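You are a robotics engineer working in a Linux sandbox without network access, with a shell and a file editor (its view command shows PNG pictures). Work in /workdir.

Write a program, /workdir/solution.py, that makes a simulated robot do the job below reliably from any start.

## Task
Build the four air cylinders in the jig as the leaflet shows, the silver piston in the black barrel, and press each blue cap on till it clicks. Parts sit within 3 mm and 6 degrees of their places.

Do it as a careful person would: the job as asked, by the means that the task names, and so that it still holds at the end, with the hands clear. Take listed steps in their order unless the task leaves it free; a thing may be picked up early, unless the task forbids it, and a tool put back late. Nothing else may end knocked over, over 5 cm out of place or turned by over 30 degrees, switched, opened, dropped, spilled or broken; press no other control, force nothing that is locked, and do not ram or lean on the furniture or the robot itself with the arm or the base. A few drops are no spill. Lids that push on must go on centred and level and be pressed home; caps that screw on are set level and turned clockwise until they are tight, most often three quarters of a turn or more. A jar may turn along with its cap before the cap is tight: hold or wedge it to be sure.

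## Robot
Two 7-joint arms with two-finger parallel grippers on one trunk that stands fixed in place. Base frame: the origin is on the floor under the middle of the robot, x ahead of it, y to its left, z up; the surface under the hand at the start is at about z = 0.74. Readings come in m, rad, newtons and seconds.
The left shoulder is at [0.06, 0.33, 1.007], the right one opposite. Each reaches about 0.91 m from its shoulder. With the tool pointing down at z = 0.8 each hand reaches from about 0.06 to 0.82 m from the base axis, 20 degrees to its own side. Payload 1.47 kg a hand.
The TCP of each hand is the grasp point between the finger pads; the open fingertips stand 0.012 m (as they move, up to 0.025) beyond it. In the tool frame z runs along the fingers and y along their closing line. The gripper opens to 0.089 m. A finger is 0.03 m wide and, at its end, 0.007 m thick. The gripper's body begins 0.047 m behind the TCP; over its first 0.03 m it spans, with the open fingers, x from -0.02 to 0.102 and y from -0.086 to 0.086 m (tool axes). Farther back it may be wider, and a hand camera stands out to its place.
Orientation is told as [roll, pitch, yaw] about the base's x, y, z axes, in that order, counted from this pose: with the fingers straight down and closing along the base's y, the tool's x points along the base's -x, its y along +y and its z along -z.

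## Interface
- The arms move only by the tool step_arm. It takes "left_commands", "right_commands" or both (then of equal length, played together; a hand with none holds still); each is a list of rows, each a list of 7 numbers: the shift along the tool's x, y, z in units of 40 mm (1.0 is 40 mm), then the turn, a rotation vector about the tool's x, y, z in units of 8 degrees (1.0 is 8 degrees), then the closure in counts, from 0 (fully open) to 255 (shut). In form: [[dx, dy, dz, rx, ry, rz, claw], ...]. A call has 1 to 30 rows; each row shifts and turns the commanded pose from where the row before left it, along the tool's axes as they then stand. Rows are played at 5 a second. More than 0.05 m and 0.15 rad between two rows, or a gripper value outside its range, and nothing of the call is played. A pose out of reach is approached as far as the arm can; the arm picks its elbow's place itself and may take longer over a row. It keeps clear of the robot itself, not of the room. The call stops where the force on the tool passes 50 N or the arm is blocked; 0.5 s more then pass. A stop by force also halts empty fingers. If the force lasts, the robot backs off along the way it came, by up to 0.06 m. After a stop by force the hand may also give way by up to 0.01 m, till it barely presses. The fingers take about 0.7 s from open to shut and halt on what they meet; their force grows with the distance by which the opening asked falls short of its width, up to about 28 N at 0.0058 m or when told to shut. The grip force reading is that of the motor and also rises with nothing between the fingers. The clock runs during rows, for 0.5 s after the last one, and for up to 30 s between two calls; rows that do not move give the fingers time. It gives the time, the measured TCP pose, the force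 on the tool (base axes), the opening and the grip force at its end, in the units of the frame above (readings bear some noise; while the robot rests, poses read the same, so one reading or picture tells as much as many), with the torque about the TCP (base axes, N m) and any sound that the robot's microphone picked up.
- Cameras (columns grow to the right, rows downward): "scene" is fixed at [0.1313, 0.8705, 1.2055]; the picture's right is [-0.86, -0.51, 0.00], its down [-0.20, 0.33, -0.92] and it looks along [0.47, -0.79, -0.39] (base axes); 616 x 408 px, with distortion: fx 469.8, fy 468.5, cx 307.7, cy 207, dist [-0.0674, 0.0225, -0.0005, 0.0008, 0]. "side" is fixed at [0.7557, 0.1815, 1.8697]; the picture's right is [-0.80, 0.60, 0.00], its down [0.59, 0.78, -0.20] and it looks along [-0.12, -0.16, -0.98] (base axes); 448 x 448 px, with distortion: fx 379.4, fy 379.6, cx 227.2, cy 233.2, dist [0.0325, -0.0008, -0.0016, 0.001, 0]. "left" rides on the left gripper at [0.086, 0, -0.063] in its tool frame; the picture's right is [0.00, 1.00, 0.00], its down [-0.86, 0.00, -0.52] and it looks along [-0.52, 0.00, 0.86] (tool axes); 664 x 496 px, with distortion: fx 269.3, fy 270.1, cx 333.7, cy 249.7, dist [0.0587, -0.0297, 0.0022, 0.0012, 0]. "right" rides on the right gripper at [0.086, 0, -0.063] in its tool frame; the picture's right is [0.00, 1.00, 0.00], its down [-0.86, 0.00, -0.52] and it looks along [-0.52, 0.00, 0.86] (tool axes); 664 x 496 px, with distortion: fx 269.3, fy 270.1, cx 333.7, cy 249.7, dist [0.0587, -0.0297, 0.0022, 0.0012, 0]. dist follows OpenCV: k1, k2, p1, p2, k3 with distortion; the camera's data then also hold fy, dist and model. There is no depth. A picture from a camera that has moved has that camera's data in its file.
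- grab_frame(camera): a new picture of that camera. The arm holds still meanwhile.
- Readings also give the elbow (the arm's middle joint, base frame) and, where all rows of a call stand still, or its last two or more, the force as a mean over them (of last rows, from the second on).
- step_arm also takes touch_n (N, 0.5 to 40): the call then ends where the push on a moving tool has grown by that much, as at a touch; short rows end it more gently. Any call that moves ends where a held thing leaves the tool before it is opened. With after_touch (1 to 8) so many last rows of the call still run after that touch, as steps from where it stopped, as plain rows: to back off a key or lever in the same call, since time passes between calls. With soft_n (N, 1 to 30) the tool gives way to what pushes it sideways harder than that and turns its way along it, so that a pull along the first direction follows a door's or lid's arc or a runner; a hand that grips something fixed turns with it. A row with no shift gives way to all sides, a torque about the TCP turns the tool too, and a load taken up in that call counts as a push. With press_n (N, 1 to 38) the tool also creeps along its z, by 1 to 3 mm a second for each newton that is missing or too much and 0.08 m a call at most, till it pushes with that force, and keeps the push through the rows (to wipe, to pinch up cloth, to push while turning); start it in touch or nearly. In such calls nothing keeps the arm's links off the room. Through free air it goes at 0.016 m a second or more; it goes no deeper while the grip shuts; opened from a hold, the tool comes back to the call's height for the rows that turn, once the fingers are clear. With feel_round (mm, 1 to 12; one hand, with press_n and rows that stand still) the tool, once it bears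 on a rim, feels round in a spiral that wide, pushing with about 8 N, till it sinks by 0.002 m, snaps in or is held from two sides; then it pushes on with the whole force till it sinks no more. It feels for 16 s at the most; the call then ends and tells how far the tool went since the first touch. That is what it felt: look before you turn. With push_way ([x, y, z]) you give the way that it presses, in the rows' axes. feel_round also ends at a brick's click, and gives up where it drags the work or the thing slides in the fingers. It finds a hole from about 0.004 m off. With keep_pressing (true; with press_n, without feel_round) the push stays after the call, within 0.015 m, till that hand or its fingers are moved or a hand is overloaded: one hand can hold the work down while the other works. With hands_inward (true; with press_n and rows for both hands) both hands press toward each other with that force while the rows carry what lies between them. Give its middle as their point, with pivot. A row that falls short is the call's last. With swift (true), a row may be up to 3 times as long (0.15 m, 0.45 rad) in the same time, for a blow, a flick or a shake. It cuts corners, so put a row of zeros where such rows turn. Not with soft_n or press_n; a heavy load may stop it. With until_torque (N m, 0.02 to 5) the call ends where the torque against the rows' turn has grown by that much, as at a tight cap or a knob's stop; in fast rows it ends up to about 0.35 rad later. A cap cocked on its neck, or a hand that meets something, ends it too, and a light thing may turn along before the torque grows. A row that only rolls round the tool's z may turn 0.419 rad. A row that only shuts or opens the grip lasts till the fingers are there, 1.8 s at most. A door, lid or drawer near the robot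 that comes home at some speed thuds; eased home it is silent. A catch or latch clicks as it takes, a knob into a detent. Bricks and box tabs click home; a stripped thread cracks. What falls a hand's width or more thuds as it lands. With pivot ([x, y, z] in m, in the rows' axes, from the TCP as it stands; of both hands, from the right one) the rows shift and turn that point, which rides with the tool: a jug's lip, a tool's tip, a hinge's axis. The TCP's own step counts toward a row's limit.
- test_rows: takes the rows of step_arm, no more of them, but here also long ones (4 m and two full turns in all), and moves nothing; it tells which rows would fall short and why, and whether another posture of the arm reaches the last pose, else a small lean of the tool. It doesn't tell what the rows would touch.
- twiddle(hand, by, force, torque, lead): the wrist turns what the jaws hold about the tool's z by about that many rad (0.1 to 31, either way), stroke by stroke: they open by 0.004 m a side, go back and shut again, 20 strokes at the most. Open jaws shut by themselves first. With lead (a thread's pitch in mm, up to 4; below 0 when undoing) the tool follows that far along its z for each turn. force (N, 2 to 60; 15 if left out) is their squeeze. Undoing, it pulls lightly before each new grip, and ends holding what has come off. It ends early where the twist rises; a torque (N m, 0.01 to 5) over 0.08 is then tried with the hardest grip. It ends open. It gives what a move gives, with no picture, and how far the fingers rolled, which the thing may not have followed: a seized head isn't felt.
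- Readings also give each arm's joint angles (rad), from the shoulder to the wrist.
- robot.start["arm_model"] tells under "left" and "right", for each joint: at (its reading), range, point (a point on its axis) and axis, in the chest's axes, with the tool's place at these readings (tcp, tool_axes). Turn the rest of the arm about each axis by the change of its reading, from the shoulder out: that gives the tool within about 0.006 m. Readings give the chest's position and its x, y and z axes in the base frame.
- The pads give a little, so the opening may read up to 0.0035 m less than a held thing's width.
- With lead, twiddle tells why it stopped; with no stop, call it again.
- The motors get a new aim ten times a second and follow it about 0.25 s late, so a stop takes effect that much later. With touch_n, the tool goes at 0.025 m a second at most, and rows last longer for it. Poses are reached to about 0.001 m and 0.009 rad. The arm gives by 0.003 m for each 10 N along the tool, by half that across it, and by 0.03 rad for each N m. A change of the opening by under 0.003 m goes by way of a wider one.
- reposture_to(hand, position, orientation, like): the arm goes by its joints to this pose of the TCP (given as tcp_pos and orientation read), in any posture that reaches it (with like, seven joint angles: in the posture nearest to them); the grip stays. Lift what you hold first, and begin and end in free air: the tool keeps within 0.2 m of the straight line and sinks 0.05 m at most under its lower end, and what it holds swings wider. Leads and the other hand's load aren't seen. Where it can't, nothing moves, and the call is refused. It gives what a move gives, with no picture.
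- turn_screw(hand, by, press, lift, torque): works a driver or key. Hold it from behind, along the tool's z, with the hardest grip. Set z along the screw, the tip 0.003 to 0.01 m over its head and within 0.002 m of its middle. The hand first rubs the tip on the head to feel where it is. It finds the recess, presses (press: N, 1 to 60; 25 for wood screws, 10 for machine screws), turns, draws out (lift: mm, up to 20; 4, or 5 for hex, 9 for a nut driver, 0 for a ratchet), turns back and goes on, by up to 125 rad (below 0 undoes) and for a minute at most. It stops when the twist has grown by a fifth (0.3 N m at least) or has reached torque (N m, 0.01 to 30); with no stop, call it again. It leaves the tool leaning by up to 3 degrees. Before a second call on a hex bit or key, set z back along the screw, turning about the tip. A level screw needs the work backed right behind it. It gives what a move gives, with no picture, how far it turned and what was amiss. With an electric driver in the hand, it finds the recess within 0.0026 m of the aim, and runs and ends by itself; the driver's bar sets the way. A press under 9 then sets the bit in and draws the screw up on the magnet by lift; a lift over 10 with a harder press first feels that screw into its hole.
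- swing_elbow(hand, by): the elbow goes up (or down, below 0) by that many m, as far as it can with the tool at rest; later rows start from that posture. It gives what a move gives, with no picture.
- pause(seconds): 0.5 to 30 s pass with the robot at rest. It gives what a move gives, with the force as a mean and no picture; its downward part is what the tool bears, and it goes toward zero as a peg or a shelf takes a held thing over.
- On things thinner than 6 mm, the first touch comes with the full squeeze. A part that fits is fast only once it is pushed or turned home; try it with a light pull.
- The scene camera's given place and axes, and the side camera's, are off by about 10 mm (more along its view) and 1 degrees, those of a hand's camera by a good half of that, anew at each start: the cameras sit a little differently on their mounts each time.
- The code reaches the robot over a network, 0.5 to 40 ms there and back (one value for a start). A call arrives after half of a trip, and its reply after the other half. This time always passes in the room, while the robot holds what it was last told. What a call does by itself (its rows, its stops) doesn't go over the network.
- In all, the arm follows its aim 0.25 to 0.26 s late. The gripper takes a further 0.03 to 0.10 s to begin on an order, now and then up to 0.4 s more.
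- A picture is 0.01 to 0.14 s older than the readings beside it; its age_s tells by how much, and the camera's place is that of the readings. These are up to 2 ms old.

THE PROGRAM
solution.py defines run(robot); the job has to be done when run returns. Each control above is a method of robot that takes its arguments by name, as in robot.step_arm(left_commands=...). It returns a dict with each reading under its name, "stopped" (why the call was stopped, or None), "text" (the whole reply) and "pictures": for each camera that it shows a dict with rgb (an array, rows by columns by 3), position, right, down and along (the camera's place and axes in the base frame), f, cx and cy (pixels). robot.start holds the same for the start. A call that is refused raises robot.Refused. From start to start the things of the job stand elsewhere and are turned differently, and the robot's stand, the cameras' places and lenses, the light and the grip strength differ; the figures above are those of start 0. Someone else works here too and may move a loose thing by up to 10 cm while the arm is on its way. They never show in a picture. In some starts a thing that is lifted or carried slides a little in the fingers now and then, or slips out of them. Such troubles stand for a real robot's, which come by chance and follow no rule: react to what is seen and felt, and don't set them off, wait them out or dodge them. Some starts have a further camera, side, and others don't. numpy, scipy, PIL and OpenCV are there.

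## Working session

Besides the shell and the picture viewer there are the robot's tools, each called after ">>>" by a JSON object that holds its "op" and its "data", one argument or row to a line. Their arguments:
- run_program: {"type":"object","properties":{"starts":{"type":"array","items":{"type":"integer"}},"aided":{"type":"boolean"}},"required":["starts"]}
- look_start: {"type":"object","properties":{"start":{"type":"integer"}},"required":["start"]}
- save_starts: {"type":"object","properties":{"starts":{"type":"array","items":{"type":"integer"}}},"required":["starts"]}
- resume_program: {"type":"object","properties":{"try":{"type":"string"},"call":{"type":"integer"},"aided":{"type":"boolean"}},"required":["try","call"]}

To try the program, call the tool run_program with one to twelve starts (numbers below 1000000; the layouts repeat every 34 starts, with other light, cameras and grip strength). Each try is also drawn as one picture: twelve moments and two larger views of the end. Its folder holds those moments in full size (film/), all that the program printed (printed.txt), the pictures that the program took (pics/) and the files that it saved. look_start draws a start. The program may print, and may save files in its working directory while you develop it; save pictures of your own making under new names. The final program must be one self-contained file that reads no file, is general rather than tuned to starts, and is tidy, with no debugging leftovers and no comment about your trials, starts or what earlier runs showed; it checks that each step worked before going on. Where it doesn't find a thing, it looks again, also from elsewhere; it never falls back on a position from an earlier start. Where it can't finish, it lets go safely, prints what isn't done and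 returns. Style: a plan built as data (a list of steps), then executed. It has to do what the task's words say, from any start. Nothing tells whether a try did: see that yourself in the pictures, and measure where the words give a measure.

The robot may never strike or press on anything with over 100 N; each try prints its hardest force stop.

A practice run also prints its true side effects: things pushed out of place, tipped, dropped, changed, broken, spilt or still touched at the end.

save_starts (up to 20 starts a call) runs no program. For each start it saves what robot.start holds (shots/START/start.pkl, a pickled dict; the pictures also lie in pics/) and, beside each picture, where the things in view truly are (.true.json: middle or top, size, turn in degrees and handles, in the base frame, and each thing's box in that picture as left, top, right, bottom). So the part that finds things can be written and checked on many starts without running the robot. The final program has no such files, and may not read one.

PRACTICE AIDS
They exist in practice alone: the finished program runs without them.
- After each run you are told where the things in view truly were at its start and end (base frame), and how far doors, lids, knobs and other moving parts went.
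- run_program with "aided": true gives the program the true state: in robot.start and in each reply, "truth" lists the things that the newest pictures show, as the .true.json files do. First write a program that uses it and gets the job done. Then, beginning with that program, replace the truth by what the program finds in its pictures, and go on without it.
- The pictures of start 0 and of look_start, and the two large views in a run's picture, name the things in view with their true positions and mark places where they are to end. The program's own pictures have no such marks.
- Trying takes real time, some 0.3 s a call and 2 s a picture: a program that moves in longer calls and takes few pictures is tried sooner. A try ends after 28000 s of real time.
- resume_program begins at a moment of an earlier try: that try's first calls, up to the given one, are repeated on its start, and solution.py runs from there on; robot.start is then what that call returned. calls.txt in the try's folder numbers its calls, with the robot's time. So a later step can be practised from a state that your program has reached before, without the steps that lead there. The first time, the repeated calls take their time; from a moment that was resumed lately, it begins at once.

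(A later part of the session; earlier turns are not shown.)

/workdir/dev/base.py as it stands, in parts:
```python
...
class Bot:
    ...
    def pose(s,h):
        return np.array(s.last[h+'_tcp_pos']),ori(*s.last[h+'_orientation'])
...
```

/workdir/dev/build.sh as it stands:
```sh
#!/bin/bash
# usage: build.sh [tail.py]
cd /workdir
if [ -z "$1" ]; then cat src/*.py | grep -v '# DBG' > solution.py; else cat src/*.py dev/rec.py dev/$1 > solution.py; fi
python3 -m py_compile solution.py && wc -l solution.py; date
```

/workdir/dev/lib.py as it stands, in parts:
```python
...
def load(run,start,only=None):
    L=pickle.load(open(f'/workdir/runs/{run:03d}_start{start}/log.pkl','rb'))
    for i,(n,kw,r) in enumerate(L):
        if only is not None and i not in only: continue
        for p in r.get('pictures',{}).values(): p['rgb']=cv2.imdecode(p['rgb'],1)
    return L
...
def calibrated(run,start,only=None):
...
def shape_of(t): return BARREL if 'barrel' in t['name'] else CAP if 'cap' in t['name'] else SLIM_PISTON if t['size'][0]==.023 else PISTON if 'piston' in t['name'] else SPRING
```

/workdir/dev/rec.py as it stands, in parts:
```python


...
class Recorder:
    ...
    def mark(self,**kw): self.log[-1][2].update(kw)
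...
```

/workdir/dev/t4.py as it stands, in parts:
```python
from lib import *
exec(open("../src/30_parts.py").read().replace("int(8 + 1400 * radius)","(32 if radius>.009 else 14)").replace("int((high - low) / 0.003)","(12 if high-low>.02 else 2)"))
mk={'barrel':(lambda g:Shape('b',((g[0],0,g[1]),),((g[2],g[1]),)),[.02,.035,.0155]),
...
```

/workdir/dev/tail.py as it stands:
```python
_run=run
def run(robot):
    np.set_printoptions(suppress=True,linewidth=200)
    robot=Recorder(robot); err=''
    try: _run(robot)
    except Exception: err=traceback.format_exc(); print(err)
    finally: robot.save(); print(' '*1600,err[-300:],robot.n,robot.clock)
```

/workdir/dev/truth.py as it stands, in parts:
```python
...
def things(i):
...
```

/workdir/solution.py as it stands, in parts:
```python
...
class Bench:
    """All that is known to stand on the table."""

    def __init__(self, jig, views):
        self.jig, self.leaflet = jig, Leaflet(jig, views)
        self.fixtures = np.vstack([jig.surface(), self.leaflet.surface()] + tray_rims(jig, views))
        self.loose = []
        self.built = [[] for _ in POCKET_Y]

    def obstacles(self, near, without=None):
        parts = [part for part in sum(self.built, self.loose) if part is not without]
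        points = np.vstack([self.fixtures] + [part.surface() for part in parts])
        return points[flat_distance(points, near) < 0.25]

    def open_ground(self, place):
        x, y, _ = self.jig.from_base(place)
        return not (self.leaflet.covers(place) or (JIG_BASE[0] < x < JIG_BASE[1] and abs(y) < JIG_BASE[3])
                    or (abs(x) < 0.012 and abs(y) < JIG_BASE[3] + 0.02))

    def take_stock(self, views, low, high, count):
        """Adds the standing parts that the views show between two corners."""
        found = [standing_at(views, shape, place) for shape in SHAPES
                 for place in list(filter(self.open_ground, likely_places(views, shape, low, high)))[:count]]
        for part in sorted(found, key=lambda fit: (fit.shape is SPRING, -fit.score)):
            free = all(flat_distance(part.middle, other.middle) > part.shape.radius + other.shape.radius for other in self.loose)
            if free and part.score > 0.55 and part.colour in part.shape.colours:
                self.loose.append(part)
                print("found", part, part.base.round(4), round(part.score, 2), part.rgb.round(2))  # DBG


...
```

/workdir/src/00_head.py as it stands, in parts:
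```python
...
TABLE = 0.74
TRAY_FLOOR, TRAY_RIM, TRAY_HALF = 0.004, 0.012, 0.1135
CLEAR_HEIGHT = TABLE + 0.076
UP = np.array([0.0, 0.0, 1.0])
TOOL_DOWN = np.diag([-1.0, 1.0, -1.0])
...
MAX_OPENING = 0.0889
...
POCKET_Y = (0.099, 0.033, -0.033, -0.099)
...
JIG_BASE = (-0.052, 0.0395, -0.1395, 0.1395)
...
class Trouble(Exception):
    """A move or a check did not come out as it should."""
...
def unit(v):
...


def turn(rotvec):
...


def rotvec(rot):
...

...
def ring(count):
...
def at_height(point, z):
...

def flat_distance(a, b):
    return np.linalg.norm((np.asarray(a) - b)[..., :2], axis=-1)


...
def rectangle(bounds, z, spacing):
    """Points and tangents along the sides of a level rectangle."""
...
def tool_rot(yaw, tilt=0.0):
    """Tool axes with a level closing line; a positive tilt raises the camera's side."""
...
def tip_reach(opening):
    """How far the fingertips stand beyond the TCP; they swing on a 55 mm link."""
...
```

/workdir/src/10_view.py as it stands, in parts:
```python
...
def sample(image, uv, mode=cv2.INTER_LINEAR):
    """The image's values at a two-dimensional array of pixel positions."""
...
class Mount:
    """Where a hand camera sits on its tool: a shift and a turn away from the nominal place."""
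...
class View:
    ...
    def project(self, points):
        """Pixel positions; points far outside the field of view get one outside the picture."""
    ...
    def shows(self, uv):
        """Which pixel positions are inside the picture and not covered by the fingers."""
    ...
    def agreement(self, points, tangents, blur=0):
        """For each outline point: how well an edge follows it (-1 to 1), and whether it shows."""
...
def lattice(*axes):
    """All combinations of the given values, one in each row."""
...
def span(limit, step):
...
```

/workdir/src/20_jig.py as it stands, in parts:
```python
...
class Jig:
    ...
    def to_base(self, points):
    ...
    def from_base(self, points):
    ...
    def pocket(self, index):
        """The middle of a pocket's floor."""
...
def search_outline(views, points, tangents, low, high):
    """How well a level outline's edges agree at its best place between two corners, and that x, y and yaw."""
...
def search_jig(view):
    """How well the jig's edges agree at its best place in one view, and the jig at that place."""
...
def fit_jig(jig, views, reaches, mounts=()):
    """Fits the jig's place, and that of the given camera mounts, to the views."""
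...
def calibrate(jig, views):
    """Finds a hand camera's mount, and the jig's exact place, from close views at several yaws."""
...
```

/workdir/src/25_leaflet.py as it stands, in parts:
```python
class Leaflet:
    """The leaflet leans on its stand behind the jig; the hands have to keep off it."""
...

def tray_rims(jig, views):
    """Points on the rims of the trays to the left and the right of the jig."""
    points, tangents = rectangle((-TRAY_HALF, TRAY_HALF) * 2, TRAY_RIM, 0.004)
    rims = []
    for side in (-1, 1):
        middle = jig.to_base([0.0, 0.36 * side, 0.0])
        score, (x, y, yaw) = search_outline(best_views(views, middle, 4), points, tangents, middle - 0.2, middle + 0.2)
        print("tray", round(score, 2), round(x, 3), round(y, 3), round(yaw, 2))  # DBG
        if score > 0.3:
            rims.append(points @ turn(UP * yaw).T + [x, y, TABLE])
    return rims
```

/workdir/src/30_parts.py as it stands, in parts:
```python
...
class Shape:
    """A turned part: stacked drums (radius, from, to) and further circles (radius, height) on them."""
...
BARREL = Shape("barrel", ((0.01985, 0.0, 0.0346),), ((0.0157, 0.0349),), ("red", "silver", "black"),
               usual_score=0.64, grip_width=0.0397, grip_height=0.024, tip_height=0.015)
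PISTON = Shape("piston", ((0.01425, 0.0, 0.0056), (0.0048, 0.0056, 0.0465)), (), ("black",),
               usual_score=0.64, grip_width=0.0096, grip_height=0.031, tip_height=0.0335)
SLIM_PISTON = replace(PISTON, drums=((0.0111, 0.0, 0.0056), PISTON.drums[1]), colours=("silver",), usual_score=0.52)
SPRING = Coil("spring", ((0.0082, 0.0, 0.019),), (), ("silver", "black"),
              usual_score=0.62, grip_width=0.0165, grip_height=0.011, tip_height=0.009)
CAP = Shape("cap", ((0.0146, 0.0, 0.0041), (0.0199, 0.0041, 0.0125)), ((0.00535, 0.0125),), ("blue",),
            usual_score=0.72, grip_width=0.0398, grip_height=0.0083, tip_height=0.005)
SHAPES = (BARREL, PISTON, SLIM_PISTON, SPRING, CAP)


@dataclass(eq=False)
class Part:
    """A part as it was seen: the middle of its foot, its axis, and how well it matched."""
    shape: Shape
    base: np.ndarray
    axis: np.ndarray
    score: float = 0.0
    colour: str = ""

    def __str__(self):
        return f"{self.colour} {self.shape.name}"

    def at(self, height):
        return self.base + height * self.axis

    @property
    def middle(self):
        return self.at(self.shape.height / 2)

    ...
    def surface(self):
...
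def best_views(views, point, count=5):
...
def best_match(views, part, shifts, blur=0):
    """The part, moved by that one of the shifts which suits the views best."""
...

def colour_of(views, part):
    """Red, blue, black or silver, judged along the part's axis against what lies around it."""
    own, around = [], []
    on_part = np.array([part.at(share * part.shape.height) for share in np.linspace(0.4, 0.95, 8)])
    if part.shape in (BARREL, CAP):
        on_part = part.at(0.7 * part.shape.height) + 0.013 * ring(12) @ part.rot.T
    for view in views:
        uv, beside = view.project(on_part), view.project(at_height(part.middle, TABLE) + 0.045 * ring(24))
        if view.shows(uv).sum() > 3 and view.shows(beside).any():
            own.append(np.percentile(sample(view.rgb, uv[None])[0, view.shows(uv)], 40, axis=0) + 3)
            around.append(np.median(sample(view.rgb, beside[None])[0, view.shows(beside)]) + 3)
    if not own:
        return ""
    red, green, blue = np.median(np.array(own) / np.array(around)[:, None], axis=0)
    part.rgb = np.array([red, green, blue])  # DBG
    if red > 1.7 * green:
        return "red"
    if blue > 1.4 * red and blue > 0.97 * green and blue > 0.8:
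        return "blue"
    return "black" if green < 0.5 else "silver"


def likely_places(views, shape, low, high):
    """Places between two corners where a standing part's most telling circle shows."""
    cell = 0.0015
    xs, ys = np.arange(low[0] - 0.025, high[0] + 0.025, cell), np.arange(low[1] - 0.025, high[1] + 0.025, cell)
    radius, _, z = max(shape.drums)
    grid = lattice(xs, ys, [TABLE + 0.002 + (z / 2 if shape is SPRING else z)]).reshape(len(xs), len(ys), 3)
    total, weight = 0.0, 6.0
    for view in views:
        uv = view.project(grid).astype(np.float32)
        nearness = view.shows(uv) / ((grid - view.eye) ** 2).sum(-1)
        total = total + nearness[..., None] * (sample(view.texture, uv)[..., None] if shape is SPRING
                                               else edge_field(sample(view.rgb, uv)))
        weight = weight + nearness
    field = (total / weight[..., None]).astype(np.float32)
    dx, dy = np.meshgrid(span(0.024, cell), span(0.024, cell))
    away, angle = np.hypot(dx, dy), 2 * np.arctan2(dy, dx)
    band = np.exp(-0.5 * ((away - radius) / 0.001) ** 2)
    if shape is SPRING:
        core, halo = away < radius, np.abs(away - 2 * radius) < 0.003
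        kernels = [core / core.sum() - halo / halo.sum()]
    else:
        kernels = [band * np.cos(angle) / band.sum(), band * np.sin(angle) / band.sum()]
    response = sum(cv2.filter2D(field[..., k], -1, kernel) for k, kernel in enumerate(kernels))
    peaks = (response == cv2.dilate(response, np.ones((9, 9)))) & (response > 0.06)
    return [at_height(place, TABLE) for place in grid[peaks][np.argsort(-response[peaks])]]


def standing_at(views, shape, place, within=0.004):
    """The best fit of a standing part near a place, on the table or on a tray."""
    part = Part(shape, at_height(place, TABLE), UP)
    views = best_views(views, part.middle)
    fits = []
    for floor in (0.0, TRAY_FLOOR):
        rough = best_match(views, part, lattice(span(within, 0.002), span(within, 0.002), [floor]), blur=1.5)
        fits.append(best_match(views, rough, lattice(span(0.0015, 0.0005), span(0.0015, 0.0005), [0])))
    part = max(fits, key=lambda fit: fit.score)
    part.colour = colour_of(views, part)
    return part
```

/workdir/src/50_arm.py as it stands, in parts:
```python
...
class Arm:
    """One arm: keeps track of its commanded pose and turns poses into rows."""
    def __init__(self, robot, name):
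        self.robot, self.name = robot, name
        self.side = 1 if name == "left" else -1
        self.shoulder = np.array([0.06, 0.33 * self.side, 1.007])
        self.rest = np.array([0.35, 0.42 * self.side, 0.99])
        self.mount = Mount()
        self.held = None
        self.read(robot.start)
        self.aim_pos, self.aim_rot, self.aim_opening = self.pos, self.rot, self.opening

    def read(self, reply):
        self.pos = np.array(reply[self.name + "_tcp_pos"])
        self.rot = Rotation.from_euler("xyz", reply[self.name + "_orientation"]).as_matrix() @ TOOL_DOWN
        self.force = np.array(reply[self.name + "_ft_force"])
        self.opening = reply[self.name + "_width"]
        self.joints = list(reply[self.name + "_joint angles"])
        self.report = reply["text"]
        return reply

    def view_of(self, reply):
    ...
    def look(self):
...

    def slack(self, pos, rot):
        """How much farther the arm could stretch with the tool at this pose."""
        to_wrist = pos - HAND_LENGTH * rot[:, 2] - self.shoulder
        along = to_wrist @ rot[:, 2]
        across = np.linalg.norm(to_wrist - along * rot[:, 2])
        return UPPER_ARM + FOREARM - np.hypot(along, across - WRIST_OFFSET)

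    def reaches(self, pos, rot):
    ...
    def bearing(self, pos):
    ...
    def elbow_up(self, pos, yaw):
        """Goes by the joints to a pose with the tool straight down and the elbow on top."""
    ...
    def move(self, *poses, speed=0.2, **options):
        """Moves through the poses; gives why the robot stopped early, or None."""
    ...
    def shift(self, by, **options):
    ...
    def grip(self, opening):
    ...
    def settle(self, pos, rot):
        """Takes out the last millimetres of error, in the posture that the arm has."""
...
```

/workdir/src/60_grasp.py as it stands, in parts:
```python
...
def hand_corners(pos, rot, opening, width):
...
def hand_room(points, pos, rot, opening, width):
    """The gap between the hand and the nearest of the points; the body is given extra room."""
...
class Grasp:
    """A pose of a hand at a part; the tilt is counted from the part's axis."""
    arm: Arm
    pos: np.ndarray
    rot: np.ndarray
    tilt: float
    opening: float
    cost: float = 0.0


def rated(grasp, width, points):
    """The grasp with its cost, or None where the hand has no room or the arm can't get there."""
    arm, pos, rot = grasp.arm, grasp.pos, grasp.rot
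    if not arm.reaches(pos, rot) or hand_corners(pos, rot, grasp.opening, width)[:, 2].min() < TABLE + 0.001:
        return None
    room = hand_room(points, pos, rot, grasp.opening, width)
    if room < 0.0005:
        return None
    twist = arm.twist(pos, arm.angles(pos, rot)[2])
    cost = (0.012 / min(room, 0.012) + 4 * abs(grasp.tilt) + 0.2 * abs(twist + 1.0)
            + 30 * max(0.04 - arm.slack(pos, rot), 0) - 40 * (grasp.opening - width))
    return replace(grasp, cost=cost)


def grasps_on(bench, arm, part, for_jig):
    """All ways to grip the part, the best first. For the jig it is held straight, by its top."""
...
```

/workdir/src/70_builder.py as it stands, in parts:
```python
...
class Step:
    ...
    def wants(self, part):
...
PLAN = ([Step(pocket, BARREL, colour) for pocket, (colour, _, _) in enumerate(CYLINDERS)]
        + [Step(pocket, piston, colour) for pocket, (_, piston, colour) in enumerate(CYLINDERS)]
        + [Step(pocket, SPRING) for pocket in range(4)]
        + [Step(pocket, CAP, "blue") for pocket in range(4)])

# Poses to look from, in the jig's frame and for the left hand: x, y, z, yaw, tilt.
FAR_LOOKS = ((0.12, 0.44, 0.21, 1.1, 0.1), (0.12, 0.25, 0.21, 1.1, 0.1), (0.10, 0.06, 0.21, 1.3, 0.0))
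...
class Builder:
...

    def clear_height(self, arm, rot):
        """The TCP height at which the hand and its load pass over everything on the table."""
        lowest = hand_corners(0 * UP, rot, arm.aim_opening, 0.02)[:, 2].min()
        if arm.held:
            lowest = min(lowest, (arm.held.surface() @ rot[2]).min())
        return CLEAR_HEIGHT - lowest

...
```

View /tmp/a.png

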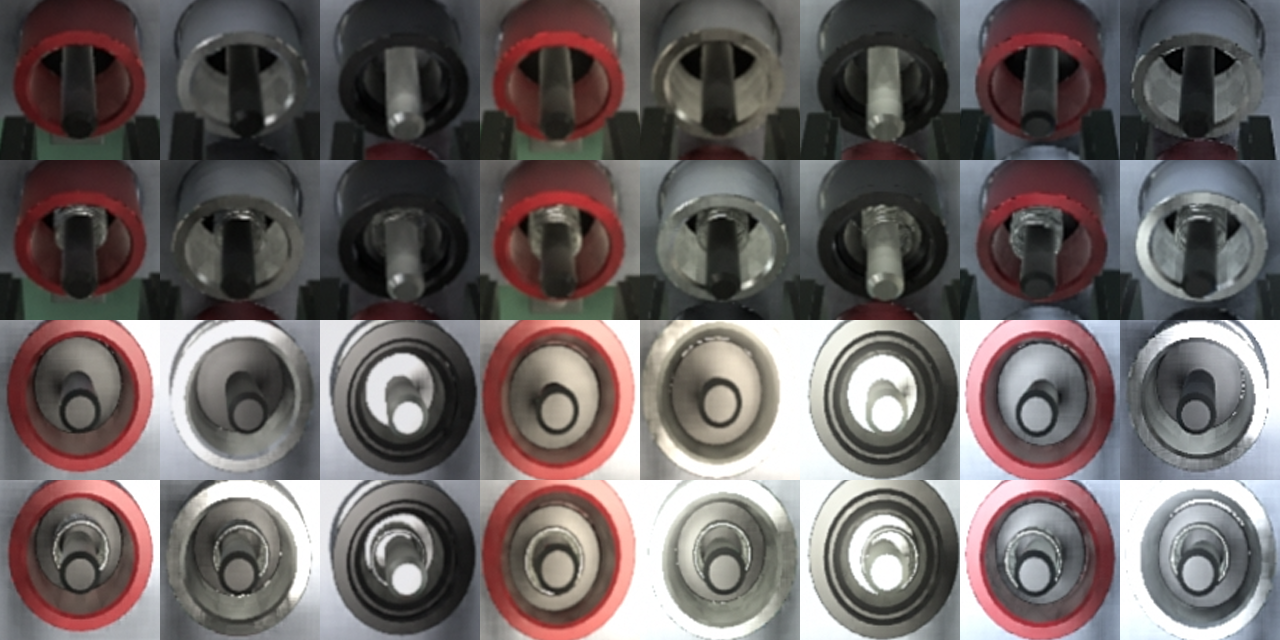

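```bash
cd /workdir && python3 - <<'E'
def sub(path,a,b):
    s=open(path).read(); assert a in s,(path,a); open(path,'w').write(s.replace(a,b))
sub('src/00_head.py','''def flat_distance(''','''def raised(point, z):
    return at_height(point, max(point[2], z))


def flat_distance(''')
s=open('src/25_leaflet.py').read()
s=s[:s.index('def tray_rims')]+'''class Tray:
    """A square tray, found by its rim near a given place."""

    def __init__(self, views, near):
        points, tangents = rectangle((-TRAY_HALF, TRAY_HALF) * 2, TRAY_RIM, 0.004)
        self.score, (x, y, yaw) = search_outline(best_views(views, near, 4), points, tangents, near - 0.2, near + 0.2)
        self.pos, self.rot = np.array([x, y, TABLE]), turn(UP * yaw)
        self.rim = self.pos + points @ self.rot.T
        print("tray", round(self.score, 2), self.pos.round(3), round(yaw, 2))  # DBG

    def covers(self, point):
        return np.abs((point - self.pos) @ self.rot)[:2].max() < TRAY_HALF


'''
open('src/25_leaflet.py','w').write(s)

p='src/30_parts.py'
s=open(p).read()
s=s[:s.index('def standing_at')]
a=s.index('def colour_of'); b=s.index('def likely_places')
s=s[:a]+'''def colour_of(views, part):
    """Red, blue, black or silver, judged against what lies around; views from straight above glare."""
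    own, around = [], []
    on_part = np.array([part.at(share * part.shape.height) for share in np.linspace(0.4, 0.9, 8)])
    if part.shape in (BARREL, CAP):
        on_part = part.at(0.7 * part.shape.height) + 0.013 * ring(12) @ part.rot.T
    for view in [view for view in views if unit(view.eye - part.middle)[2] < 0.95] or views:
        uv, beside = view.project(on_part), view.project(at_height(part.middle, TABLE) + 0.045 * ring(24))
        if view.shows(uv).sum() > 3 and view.shows(beside).any():
            own.append(np.percentile(sample(view.rgb, uv[None])[0, view.shows(uv)], 40, axis=0) + 3)
            around.append(np.median(sample(view.rgb, beside[None])[0, view.shows(beside)]) + 3)
    if not own:
        return ""
    red, green, blue = np.percentile(np.array(own) / np.array(around)[:, None], 35, axis=0)
    part.rgb = np.array([red, green, blue])  # DBG
    if red > 1.7 * green:
        return "red"
    if blue > 1.4 * red and blue > 0.97 * green and blue > 0.7:
        return "blue"
    return "black" if green < 0.47 else "silver"


def coils_on(view, piston):
    """How plainly a spring's turns cross the rod of a piston that stands in its barrel."""
    toward = unit(at_height(view.eye - piston.base, 0))
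    across = np.cross(UP, toward)
    patch = lattice([0.0075], span(0.002, 0.0005), np.arange(0.016, 0.024, 0.0005)) @ np.array([toward, across, UP])
    return view.agreement(piston.base + patch, across)[0].mean()


'''+s[b:]
s=s.replace('''SHAPES = (BARREL, PISTON, SLIM_PISTON, SPRING, CAP)
''','''SHAPES = (BARREL, PISTON, SLIM_PISTON, SPRING, CAP)
ROD = Shape("rod", ((0.0048, 0.032, 0.0465),), usual_score=0.55)
''')
s=s.replace('''    colour: str = ""

    def __str__''','''    colour: str = ""
    rgb = np.zeros(3)  # DBG

    def __str__''')
open(p,'w').write(s)

p='src/50_arm.py'
sub(p,'''        self.report = reply["text"]
''','''        self.sounds += str(reply.get("heard", ""))
''')
sub(p,'''        self.held = None
''','''        self.held = None  # the part in the fingers, in the tool's frame
        self.sounds = ""
''')
sub(p,'''    def slack(self''','''    def load(self):
        """The held part in the base frame."""
        return replace(self.held, base=self.pos + self.rot @ self.held.base, axis=self.rot @ self.held.axis)

    def holds(self):
        return self.held is not None and abs(self.opening + 0.001 - self.held.shape.grip_width) < 0.0035

    def clear_height(self, rot):
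        """The TCP's height at which the hand and its load pass over all that stands on the table."""
        lowest = hand_corners(0 * UP, rot, MAX_OPENING, 0.02)[:, 2].min()
        if self.held:
            lowest = min(lowest, (self.held.surface() @ rot[2]).min())
        return CLEAR_HEIGHT - lowest

    def slack(self''')
sub('src/60_grasp.py','''    if not arm.reaches(pos, rot) or hand_corners(pos, rot, grasp.opening, width)[:, 2].min() < TABLE + 0.001:
        return None
''','''    if not (arm.reaches(pos, rot) and arm.reaches(pos + (CLEAR_HEIGHT - TABLE) * UP, rot)):
        return None
    if hand_corners(pos, rot, grasp.opening, width)[:, 2].min() < TABLE + 0.001:
        return None
''')
E
cat > src/40_bench.py <<'E'
# ---------------------------------------------------------------- the bench

class Bench:
    """All that is known to stand on the table."""

    def __init__(self, jig, views):
        self.jig, self.leaflet = jig, Leaflet(jig, views)
        trays = [Tray(views, jig.to_base([0.0, 0.36 * side, 0.0])) for side in (-1, 1)]
        self.trays = [tray for tray in trays if tray.score > 0.3]
        self.fixtures = np.vstack([jig.surface(), self.leaflet.surface()] + [tray.rim for tray in self.trays])
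        self.corners = (jig.pos - [0.28, 0.58, 0], jig.pos + [0.36, 0.58, 0])
        self.loose = []
        self.built = [[] for _ in POCKET_Y]

    def obstacles(self, near, without=None):
        parts = [part for part in sum(self.built, self.loose) if part is not without]
        points = np.vstack([self.fixtures] + [part.surface() for part in parts])
        return points[flat_distance(points, near) < 0.25]

    def open_ground(self, place):
        x, y, _ = self.jig.from_base(place)
        return not (self.leaflet.covers(place) or (JIG_BASE[0] < x < JIG_BASE[1] and abs(y) < JIG_BASE[3])
                    or (abs(x) < 0.012 and abs(y) < JIG_BASE[3] + 0.02))

    def floor(self, place):
        return TABLE + TRAY_FLOOR * any(tray.covers(place) for tray in self.trays)

    def resting(self, shape, place, axis=UP):
        """A part with its middle over the place and its lowest point on the ground."""
        part = Part(shape, place - axis * shape.height / 2, axis)
        lowest = min(z * axis[2] - radius * np.sin(part.lean) for radius, *ends in shape.drums for z in ends)
        return replace(part, base=at_height(part.base, self.floor(place) - lowest))

    def fit(self, views, part, within):
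        """The best fit of a part that is known but for a level shift."""
        views = best_views(views, part.middle)
        rough = best_match(views, part, lattice(span(within, 0.001), span(within, 0.001), [0]), blur=1.5)
        part = best_match(views, rough, lattice(span(0.0015, 0.0003), span(0.0015, 0.0003), [0]))
        part.colour = colour_of(views, part)
        return part

    def fit_lean(self, views, part):
        """The part as it leans on a rim, if that suits the views clearly better than upright."""
        best = part
        for limit, step, blur in ((0.4, 0.1, 1.5), (0.075, 0.025, 0)):
            axes = unit(best.axis + lattice(span(limit, step), span(limit, step), [0]))
            shifts = lattice(span(limit, step), span(limit, step), [0]) * 0.015
            best = max((best_match(views, self.resting(part.shape, best.middle, axis), shifts, blur) for axis in axes),
                       key=lambda fit: fit.score)
        print("  lean", part, round(part.score, 2), round(best.score, 2), best.axis.round(2))  # DBG
        return replace(best, colour=part.colour) if best.lean > 0.08 and best.score > part.score + 0.08 else part

    def touches_fixture(self, part):
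        return flat_distance(self.fixtures, part.middle).min() < part.shape.radius + 0.002

    def is_vacant(self, part):
        return all(flat_distance(part.middle, other.middle) > part.shape.radius + other.shape.radius - 0.002
                   for other in self.loose)

    def take_stock(self, views, low, high, count, least=0.55):
        """Adds the standing parts that the views show between two corners."""
        found = []
        for shape in SHAPES:
            guesses = [self.resting(shape, place) for place in likely_places(views, shape, low, high) if self.open_ground(place)]
            found += [self.fit(views, guess, 0.004) for guess in list(filter(self.is_vacant, guesses))[:count]]
        for part in sorted(found, key=lambda fit: (fit.shape is SPRING, -fit.score)):
            if part.score > least and part.colour in part.shape.colours and self.is_vacant(part):
                self.loose.append(part)
                print("found", part, part.base.round(4), round(part.score, 2), part.rgb.round(2))  # DBG

    def forget_missing(self, views, near):
        """Drops the parts near a place that the views no longer show."""
        for part in [part for part in self.loose if flat_distance(part.middle, near) < 0.15]:
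            if best_views(views, part.middle) and self.fit(views, part, 0.002).score < 0.45:
                print("forgot", part, part.base.round(4))  # DBG
                self.loose.remove(part)

    def free_spots(self):
        """Places in front of the jig that both hands reach, the roomiest first."""
        spots = lattice(self.jig.pos[0] + np.arange(-0.2, -0.09, 0.02), span(0.12, 0.02), [TABLE])
        room = np.array([flat_distance(self.obstacles(spot), spot).min(initial=0.08) for spot in spots])
        order = np.argsort(0.1 * np.abs(spots[:, 1]) - room)
        return [at_height(spots[k], self.floor(spots[k])) for k in order if room[k] > 0.03]


E
cat > src/65_motion.py <<'E'
# ---------------------------------------------------------------- getting about and looking

# Poses to look from, in the jig's frame and for the left hand: x, y, z, yaw, tilt.
FAR_LOOKS = ((0.1, 0.44, 0.21, 1.1, 0.1), (0.1, 0.25, 0.21, 1.1, 0.1), (0.1, 0.06, 0.21, 1.3, 0.0))
JIG_LOOKS = ((0.0, 0.07, 0.12, 1.3, -0.25), (0.0, 0.03, 0.105, 0.2, 0.0), (0.0, 0.06, 0.13, 2.6, 0.25))
NEAR_LOOKS = ((-0.1, 0.06, 0.21, 1.8, 0.0), (-0.1, 0.25, 0.21, 1.8, 0.0), (-0.1, 0.45, 0.21, 1.8, 0.0))


class Workplace:
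    """Moves the arms over the bench, one at a time, and finds out what stands where."""

    def __init__(self, robot):
        self.robot = robot
        self.arms = [Arm(robot, "left"), Arm(robot, "right")]
        self.jig = self.bench = None

    def in_the_open(self, arm, pos, rot=TOOL_DOWN):
        """The nearest place within easy reach where the hand can turn without meeting the leaflet."""
        pos = np.array([min(pos[0], self.jig.pos[0] + 0.1), pos[1], pos[2]])
        while arm.slack(pos, rot) < 0.025:
            pos = pos - 0.005 * unit(at_height(pos - arm.shoulder, 0))
        return pos

    def travel(self, arm, pos, rot):
        """Goes up, over and to the pose."""
        start, axes = raised(arm.aim_pos, arm.clear_height(arm.aim_rot)), arm.aim_rot
        level = max(arm.clear_height(axes), arm.clear_height(rot))
        stopped = arm.move((start, axes), (self.in_the_open(arm, raised(start, level)), axes),
                           (self.in_the_open(arm, raised(pos, level)), rot), (pos, rot), (pos, rot),
                           speed=0.15 if arm.held else 0.24)
        if stopped:
            raise Trouble(stopped)

    def make_way(self, arm=None):
        for other in self.arms:
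            if other is not arm and np.linalg.norm(other.pos - other.rest) > 0.02:
                self.travel(other, other.rest, other.usual_rot)

    def hover(self, arm, pos, rot):
        """Stops exactly over the pose, clear of all things, and gives the view from there."""
        pos = raised(pos, arm.clear_height(rot))
        self.make_way(arm)
        self.travel(arm, pos, rot)
        arm.settle(pos, rot)
        return arm.look()

    def look_from(self, arm, pos, rot):
        arm.aim_opening = MAX_OPENING
        self.make_way(arm)
        self.travel(arm, self.in_the_open(arm, pos, rot), rot)
        return arm.look()

    def tour(self, arm, looks):
        return [self.look_from(arm, self.jig.to_base([x, y * arm.side, z]), tool_rot(yaw * arm.side, tilt))
                for x, y, z, yaw, tilt in looks]

    def survey(self):
        """Finds the jig, calibrates both hand cameras on it, and maps the bench."""
        score, self.jig = max((search_jig(arm.view_of(self.robot.start)) for arm in self.arms), key=lambda found: found[0])
        for arm in self.arms[::-1]:
            arm.elbow_up(arm.rest, arm.side * np.pi / 2)
        views = []
        for arm in self.arms[::-1]:
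            far, close, near = (self.tour(arm, looks) for looks in (FAR_LOOKS, JIG_LOOKS, NEAR_LOOKS))
            share = calibrate(self.jig, close)
            print("calibrated", arm.name, round(share, 2), round(score, 2))  # DBG
            views += far + close + near
        share = fit_jig(self.jig, [view for view in views if flat_distance(view.tool_pos, self.jig.pos) < 0.2],
                        (3, 2, 1.5, 1.5), [arm.mount for arm in self.arms])
        print("jig", self.jig.pos.round(4), round(share, 2))  # DBG
        self.bench = Bench(self.jig, views)
        self.bench.take_stock(views, *self.bench.corners, count=20)

    def search_all(self):
        views = [view for arm in self.arms for view in self.tour(arm, FAR_LOOKS + NEAR_LOOKS)]
        self.bench.loose = []
        self.bench.take_stock(views, *self.bench.corners, count=20)
        return views

    def look_around(self, arm, place):
        """Views of a place from several sides."""
        rots = [tool_rot(arm.bearing(place) + arm.side * twist) for twist in (0.6, 2.4, 4.4)]
        place = np.clip(place, self.jig.pos - [0.22, 0.5, 1], self.jig.pos + [0.5, 0.5, 1])
        views = [self.look_from(arm, at_height(place, TABLE + 0.14), rot) for rot in rots]
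        print("  looked around", self.robot.n, place.round(3))  # DBG
        return views

    def search_near(self, arm, place):
        views = self.look_around(arm, place)
        self.bench.forget_missing(views, place)
        self.bench.take_stock(views, place - 0.14, place + 0.14, count=6)
        return views


E
python3 - <<'E'
p='/workdir/src/50_arm.py'
s=open(p).read()
s=s.replace('''        self.mount = Mount()
''','''        self.usual_rot = tool_rot(self.side * np.pi / 2)
        self.mount = Mount()
''')
open(p,'w').write(s)
p='/workdir/src/70_builder.py'
s=open(p).read()
s=s[:s.index('# Poses to look from')]+'''# Over a pocket's floor: where a part's foot is let go, and the top of what it has to pass or enter.
SEAT = {BARREL: 0.0, PISTON: 0.005, SLIM_PISTON: 0.005, SPRING: 0.0285, CAP: 0.031}
MOUTH = {BARREL: 0.009, PISTON: 0.035, SLIM_PISTON: 0.035, SPRING: 0.053, CAP: 0.053}


class Builder(Workplace):
    """Carries out the steps of the plan."""

    def __init__(self, robot):
        super().__init__(robot)
        self.tried = []

    def choose(self, step):
        """The part and the grasp to go on with, and whether they lead straight to the jig."""
        over = at_height(self.jig.pocket(step.pocket), CLEAR_HEIGHT + 0.06)
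        parts = [part for part in self.bench.loose if step.wants(part)]
        options = []
        for part in parts:
            for direct in (True, False):
                arms = [arm for arm in self.arms if not direct or (part.lean < 0.05 and arm.reaches(over, arm.usual_rot))]
                grasps = [grasp for arm in arms for grasp in grasps_on(self.bench, arm, part, direct)]
                options += [(grasp.cost + 6 * sum(map(grasp.resembles, self.tried)) + 3 * (not direct)
                             + 2 * flat_distance(part.base, over) - 20 * min(part.score, 0.8), part, grasp, direct)
                            for grasp in grasps]
                if not self.tried and any(grasp.cost < 3 for grasp in grasps):
                    break
        return min(options, key=lambda option: option[0])[1:] if options else None

    def approach(self, part, grasp):
        """Hovers over the part and looks; gives it as it is seen, and the grasp moved along with it."""
        arm, bench = grasp.arm, self.bench
        arm.aim_opening = MAX_OPENING
        view = self.hover(arm, grasp.pos, grasp.rot)
        seen = bench.fit([view], part, 0.006)
        print(" hover", self.robot.n, arm.name, part, seen.colour, seen.rgb.round(2), round(seen.score, 2), ((seen.base - part.base) * 1000).round(1), "tilt", grasp.tilt, "cost", round(grasp.cost, 1))  # DBG
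        if seen.score < 0.5 or (seen.colour != part.colour and part.shape is not SPRING):
            raise Trouble(f"the {part} is not where it was seen")
        bench.take_stock([view], part.base - 0.05, part.base + 0.05, count=2, least=0.8)
        grasp = replace(grasp, pos=grasp.pos + seen.base - part.base)
        if hand_room(bench.obstacles(part.base, part), grasp.pos, grasp.rot, grasp.opening, part.shape.grip_width) < -0.001:
            raise Trouble(f"there is no room to grip the {part}")
        return seen, grasp

    def pick(self, part, grasp):
        """Grips the part; gives the view of it in the fingers."""
        arm = grasp.arm
        arm.aim_opening = grasp.opening
        arm.move(*[(at_height(grasp.pos, arm.aim_pos[2]), grasp.rot)] * 4)
        if arm.move((grasp.pos, grasp.rot), touch_n=5) and arm.pos[2] > grasp.pos[2] + 0.002:
            print("  touched", self.robot.n, ((arm.pos - grasp.pos) * 1000).round(1))  # DBG
            raise Trouble(f"the hand met something over the {part}")
        arm.grip(0.0)
        print("  gripped", ((arm.pos - grasp.pos) @ grasp.rot * 1000).round(1), arm.opening, arm.force)  # DBG
        arm.held = replace(part, base=(part.base - arm.pos) @ arm.rot * [1, 0, 1], axis=unit(part.axis @ arm.rot * [1, 0, 1]))
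        if not arm.holds():
            arm.grip(grasp.opening)
            raise Trouble(f"the fingers missed the {part}")
        return arm.look()

    def set_down(self, arm):
        """Stands the held part on a free spot that both hands reach."""
        shape, options = arm.held.shape, []
        tilt = np.arctan2(arm.held.axis[0], -arm.held.axis[2])
        for rank, spot in enumerate(self.bench.free_spots()[:25]):
            points = self.bench.obstacles(spot)
            for yaw in np.arange(24) * np.pi / 12:
                rot = tool_rot(yaw, tilt)
                option = rated(Grasp(arm, spot - rot @ arm.held.base, rot, tilt, shape.grip_width + 0.016), shape.grip_width, points)
                options += [(option.cost + 0.05 * rank, option)] if option else []
        if not options:
            raise Trouble(f"there is no room to set the {arm.held} down")
        down = min(options, key=lambda option: option[0])[1]
        self.hover(arm, down.pos, down.rot)
        arm.move((down.pos - 0.008 * UP, down.rot), touch_n=4)
        print("  set down", self.robot.n, ((arm.pos - down.pos) * 1000).round(1))  # DBG
        if not arm.holds():
            raise Trouble(f"the {arm.held} slipped out")
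        self.bench.loose.append(replace(arm.held, base=self.bench.resting(shape, arm.load().base).base, axis=UP))
        self.release(arm)

    @staticmethod
    def release(arm):
        arm.grip(arm.held.shape.grip_width + 0.012)
        arm.held = None
        arm.move((raised(arm.aim_pos, arm.clear_height(arm.aim_rot)), arm.aim_rot), speed=0.1)

    def insert(self, arm, step, gripped):
        """Lowers the held part into its place and lets go; gives False if it has to be gripped anew."""
        stack, floor, rot = self.bench.built[step.pocket], self.jig.pocket(step.pocket), arm.usual_rot
        seat = at_height(stack[:2][-1].base if stack else floor, floor[2] + SEAT[step.shape])
        pos = seat - rot @ arm.held.base
        view = self.hover(arm, pos, rot)
        self.robot.mark(held=(arm.load().base, arm.load().axis, SHAPES.index(step.shape)))  # DBG
        print("  in hand", self.robot.n, drift(gripped, view, arm.load()), arm.opening)  # DBG
        if step.shape is not SPRING and drift(gripped, view, arm.load()) > 1.5:
            return False
        stopped = arm.move((pos + (MOUTH[step.shape] - SEAT[step.shape] + 0.012) * UP, rot), speed=0.06)
        stopped = stopped or arm.move((pos - (0.0 if step.shape is SPRING else 0.005) * UP, rot), speed=0.012, touch_n=7)
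        print("  down", self.robot.n, bool(stopped), ((arm.load().base - seat) * 1000).round(1), arm.force, arm.sounds)  # DBG
        if not arm.holds() or arm.load().base[2] - seat[2] > 0.0055:
            return False
        self.release(arm)
        return True

    def seated(self, arm, step):
        """The step's part as it is seen in its place, or None."""
        stack, floor = self.bench.built[step.pocket], self.jig.pocket(step.pocket)
        for yaw in (0.0, 0.9):
            rot = turn(UP * arm.side * yaw) @ arm.usual_rot
            view = self.look_from(arm, at_height(floor - 0.035 * rot[:, 0], arm.clear_height(rot)), rot)
            if step.shape is SPRING:
                seen = replace(stack[1], shape=SPRING, score=coils_on(view, stack[1]) / 0.2)
            else:
                probe = Part(ROD if step.shape.name == "piston" else step.shape, floor + SEAT[step.shape] * UP, UP)
                seen = replace(self.bench.fit([view], probe, 0.001), shape=step.shape)
            print("  seated", self.robot.n, round(seen.score, 2), seen.colour, ((seen.base - floor) * 1000).round(1))  # DBG
            if seen.score > 0.62 and (step.shape is not CAP or seen.colour == "blue"):
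                return seen
        return None

    def press(self, arm, cap):
        """Presses the cap with the fingertips, one on each side of the rod, until it clicks."""
        pos, rot = cap.at(CAP.height + tip_reach(0.016)), arm.usual_rot
        arm.aim_opening = 0.016
        self.hover(arm, pos, rot)
        for force in (8, 18, 30):
            arm.move((pos - 0.015 * UP, rot), speed=0.012, touch_n=force)
            print("  press", self.robot.n, force, ((arm.pos - pos) * 1000).round(1), arm.force, arm.sounds)  # DBG
            if arm.clicked():
                break
        arm.shift(0.005 * UP)
        arm.grip(0.024)

    def attempt(self, step, part, grasp, direct):
        """Takes the part to the jig or to a better place; gives whether the step is done."""
        arm, place = grasp.arm, part.middle
        arm.sounds = ""
        self.tried.append(grasp)
        try:
            try:
                seen, grasp = self.approach(part, grasp)
            finally:
                self.bench.loose.remove(part)
            gripped = self.pick(seen, grasp)
            if not (direct and self.insert(arm, step, gripped)):
                if not arm.holds():
                    raise Trouble(f"the {part} slipped out")
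                self.set_down(arm)
                return False
            place = self.jig.pocket(step.pocket)
        except Trouble as trouble:
            print(f"{step}: {trouble}")
            print("  at", self.robot.n, arm.pos, arm.opening, arm.sounds)  # DBG
            if arm.held:
                place = arm.load().middle
                arm.look()  # DBG
                self.release(arm)
        if flat_distance(place, self.jig.pocket(step.pocket)) < 0.03:
            seen = self.seated(arm, step)
            if seen:
                if step.shape is CAP and not arm.clicked():
                    self.press(arm, seen)
                self.bench.built[step.pocket].append(seen)
                return True
        self.search_near(arm, place)
        return False

    def carry_out(self, step):
        self.tried = []
        for _ in range(7):
            choice = self.choose(step)
            if not choice:
                return False
            if self.attempt(step, *choice):
                return True
        return False


'''
open(p,'w').write(s)
p='/workdir/src/50_arm.py'
s=open(p).read()
s=s.replace('''    def clear_height(''','''    def clicked(self):
        return "snap" in self.sounds or "click" in self.sounds

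    def clear_height(''')
open(p,'w').write(s)
p='/workdir/src/60_grasp.py'
s=open(p).read()
s=s.replace('''    cost: float = 0.0
''','''    cost: float = 0.0

    def resembles(self, other):
        return flat_distance(self.pos, other.pos) < 0.02 and np.linalg.norm(rotvec(self.rot.T @ other.rot)) < 0.3
''')
open(p,'w').write(s)
p='/workdir/src/30_parts.py'
s=open(p).read()
s=s.replace('''def likely_places''','''def drift(before, now, part):
    """By how many pixels a held part has moved between two views."""
    mask, reach = np.zeros_like(now.clear), 12
    for radius, *ends in part.shape.drums:
        rims = part.base + np.vstack([radius * ring(24) + UP * z for z in ends]) @ part.rot.T
        cv2.fillConvexPoly(mask, cv2.convexHull(now.project(rims).round().astype(np.int32)), 1)
    mask = cv2.dilate(mask, np.ones((3, 3))) & cv2.erode(now.clear, np.ones((3, 3)))
    padded = np.pad(now.edges[0], ((reach, reach), (0, 0), (0, 0)))
    scores = cv2.matchTemplate(padded, before.edges[0] * mask[..., None], cv2.TM_CCORR)
    return abs(int(scores.argmax()) - reach)


def likely_places''')
open(p,'w').write(s)
E
cd dev; cat > t9.py <<'E'
from lib import *
class R:
    Refused=Exception
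for run,st in eval(sys.argv[1]):
    L=load(run,st,[]); ns=[i for i,l in enumerate(L) if l[0]=='grab_frame'][:18]
    V,jig=calibrated(run,st,ns); t=time.time(); R.start=L[0][2]
    b=Builder(R); b.jig=jig
    import io,contextlib
    with contextlib.redirect_stdout(io.StringIO()):
        b.bench=Bench(jig,V); b.bench.take_stock(V,*b.bench.corners,20)
    T=things(st%34); t=time.time()-t
    print(st,round(t),[round(t.score,2) for t in b.bench.trays],'miss',[(t['name'],t['centre']) for t in T if not any(p.shape is shape_of(t) and flat_distance(p.base,t['centre'])<.004 for p in b.bench.loose)],
      'extra',[(str(p),p.base,round(p.score,2)) for p in b.bench.loose if not any(p.shape is shape_of(t) and flat_distance(p.base,t['centre'])<.004 for t in T)])
    print('  ',' '.join(f'{p.colour[0]}{p.shape.name[0].upper()} {p.score:.2f}/{p.rgb[1]:.2f}' for p in b.bench.loose if p.colour in('black','silver')))
    t=time.time(); o=[]
    for s in PLAN:
        c=b.choose(s)
        if c: p,g,d=c; b.bench.loose.remove(p); o.append(f'{g.arm.name[0]}{"" if d else "*%.2f"%g.tilt}:{g.cost:.1f}')
        else: o.append('NONE')
    print('  ',*o,round(time.time()-t))
E
python3 t9.py "[(7,0),(7,1),(7,12),(6,16),(6,21)]"
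```

```text
0 8 [0.53, 0.53] miss [] extra []
   bB 1.14/0.24 sP 1.07/0.80 sB 1.03/0.96 bP 0.98/0.28 bP 0.97/0.20 bP 0.87/0.32 sS 1.12/0.80 sS 1.07/0.79 sS 1.02/0.87 sS 0.81/0.99
   l:0.5 r:0.4 l:0.4 r:1.0 l:0.4 r*0.12:1.2 r:0.4 l*0.25:1.5 l:0.4 l:0.4 r:0.4 l*-0.38:4.0 l:0.4 l:0.5 l:0.5 l*-0.38:2.7 7
1 7 [0.5, 0.55] miss [] extra []
   bP 1.09/0.23 bB 1.07/0.19 bP 1.05/0.28 sP 0.97/0.82 bP 0.95/0.28 sB 0.93/0.76 sS 1.15/0.88 sS 1.06/1.00 sS 0.80/0.76 sS 0.77/1.01
   r:0.4 r:0.4 r:0.9 l*0.00:0.6 l:0.4 r:0.4 r:0.4 r*0.38:1.9 r:0.6 r:1.0 r:1.7 r*0.88:6.5 r:0.4 r:0.4 r:0.4 r:0.8 4
12 7 [0.54, 0.52] miss [] extra []
   bB 1.11/0.21 sP 1.05/0.85 bP 1.03/0.25 bP 0.98/0.34 bP 0.95/0.24 sB 0.94/0.95 sS 0.93/0.93 sS 0.93/1.09 sS 0.85/1.01 sS 0.67/0.72
   r:0.4 r:0.4 r:0.4 l*0.88:4.0 l:0.4 l:0.4 r:0.4 r:0.4 l:0.4 r:0.4 r:1.6 l*-0.38:3.6 r:0.4 l:0.6 r:0.4 r*0.25:1.5 4
16 7 [0.5, 0.48] miss [('piston rod', [0.627, -0.005, 0.764])] extra [('black piston', array([ 0.6511, -0.0755,  0.74  ]), 0.66)]
   bB 1.12/0.23 bP 1.08/0.20 bP 1.02/0.23 sP 0.93/0.79 sB 0.90/0.88 bP 0.66/0.28 sS 1.02/0.96 sS 0.92/0.75 sS 0.91/1.01 sS 0.74/1.24
   r:0.4 r:1.1 l:0.4 l:0.8 l:0.4 l:0.4 r:0.4 r:0.4 r:0.4 r:0.4 r*0.12:1.1 l*0.75:3.4 r:0.4 l:0.4 l:0.7 r*0.50:2.6 4
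21 7 [0.54, 0.52] miss [('end cap', [0.585, 0.313, 0.749])] extra []
   bB 1.11/0.17 bP 1.08/0.27 bP 1.07/0.23 sP 1.06/0.90 bP 1.03/0.31 sB 0.89/0.84 sS 1.24/0.98 sS 1.20/1.15 sS 1.07/0.81 sS 1.00/0.89
   l:0.4 r*0.12:1.0 l:0.4 r*0.62:3.2 l:0.4 l:0.4 l:0.4 r*0.25:1.5 l:0.4 l:0.6 r:0.4 l:0.4 l:0.4 r*0.00:0.6 l*0.75:3.4 NONE 5
```

```bash
cd /workdir && cat > dev/ed.py <<'E'
def sub(path,a,b):
    path='/workdir/src/'+path; s=open(path).read(); assert s.count(a)==1,(path,a,s.count(a)); open(path,'w').write(s.replace(a,b))
def between(path,a,b,new):
    path='/workdir/src/'+path; s=open(path).read(); i=s.index(a); j=s.index(b,i+1) if b else len(s); open(path,'w').write(s[:i]+new+s[j:])
E
cd dev && python3 - <<'E'
from ed import *
between('40_bench.py','    def open_ground','    def floor','''    def open_ground(self, shape, place):
        """Not on the leaflet or the jig, whose screw heads pass for springs."""
        x, y, _ = self.jig.from_base(place)
        return not (self.leaflet.covers(place) or (JIG_BASE[0] < x < JIG_BASE[1] and abs(y) < JIG_BASE[3])
                    or (shape is SPRING and abs(x) < 0.012 and abs(y) < JIG_BASE[3] + 0.018))

''')
sub('40_bench.py','if self.open_ground(place)]','\n                       if self.open_ground(shape, place)]')
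sub('30_parts.py','''    colour: str = ""
''','''    colour: str = ""
    inspected: bool = False
''')
sub('40_bench.py','''    def free_spots''','''    def inspect(self, views, near):
        """Finds out whether parts that touch a fixture near the place lean on it."""
        for index, part in enumerate(self.loose):
            if flat_distance(part.middle, near) < 0.1 and part.lean < 0.6 and self.touches_fixture(part):
                upright = self.fit(views, self.resting(part.shape, part.middle), 0.004)
                self.loose[index] = replace(self.fit_lean(views, upright), colour=part.colour, inspected=True)

    def free_spots''')
sub('65_motion.py','''count=6)
''','''count=6)
        self.bench.inspect(views, place)
''')
sub('70_builder.py','''            if self.attempt(step, *choice):
''','''            part, grasp, direct = choice
            if self.bench.touches_fixture(part) and not part.inspected:
                self.search_near(grasp.arm, part.middle)
            elif self.attempt(step, part, grasp, direct):
''')
E
python3 t9.py "[(6,21)]" && ./build.sh tail.py
```

```text
21 8 [0.54, 0.52] miss [('end cap', [0.585, 0.313, 0.749])] extra []
   bB 1.11/0.17 bP 1.08/0.27 bP 1.07/0.23 sP 1.06/0.90 bP 1.03/0.31 sB 0.89/0.84 sS 1.24/0.98 sS 1.20/1.15 sS 1.07/0.81 sS 1.00/0.89
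   l:0.4 r*0.12:1.0 l:0.4 r*0.62:3.2 l:0.4 l:0.4 l:0.4 r*0.25:1.5 l:0.4 l:0.6 r:0.4 l:0.4 l:0.4 r*0.00:0.6 l*0.75:3.4 NONE 5
1288 solution.py
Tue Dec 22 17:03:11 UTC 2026
```

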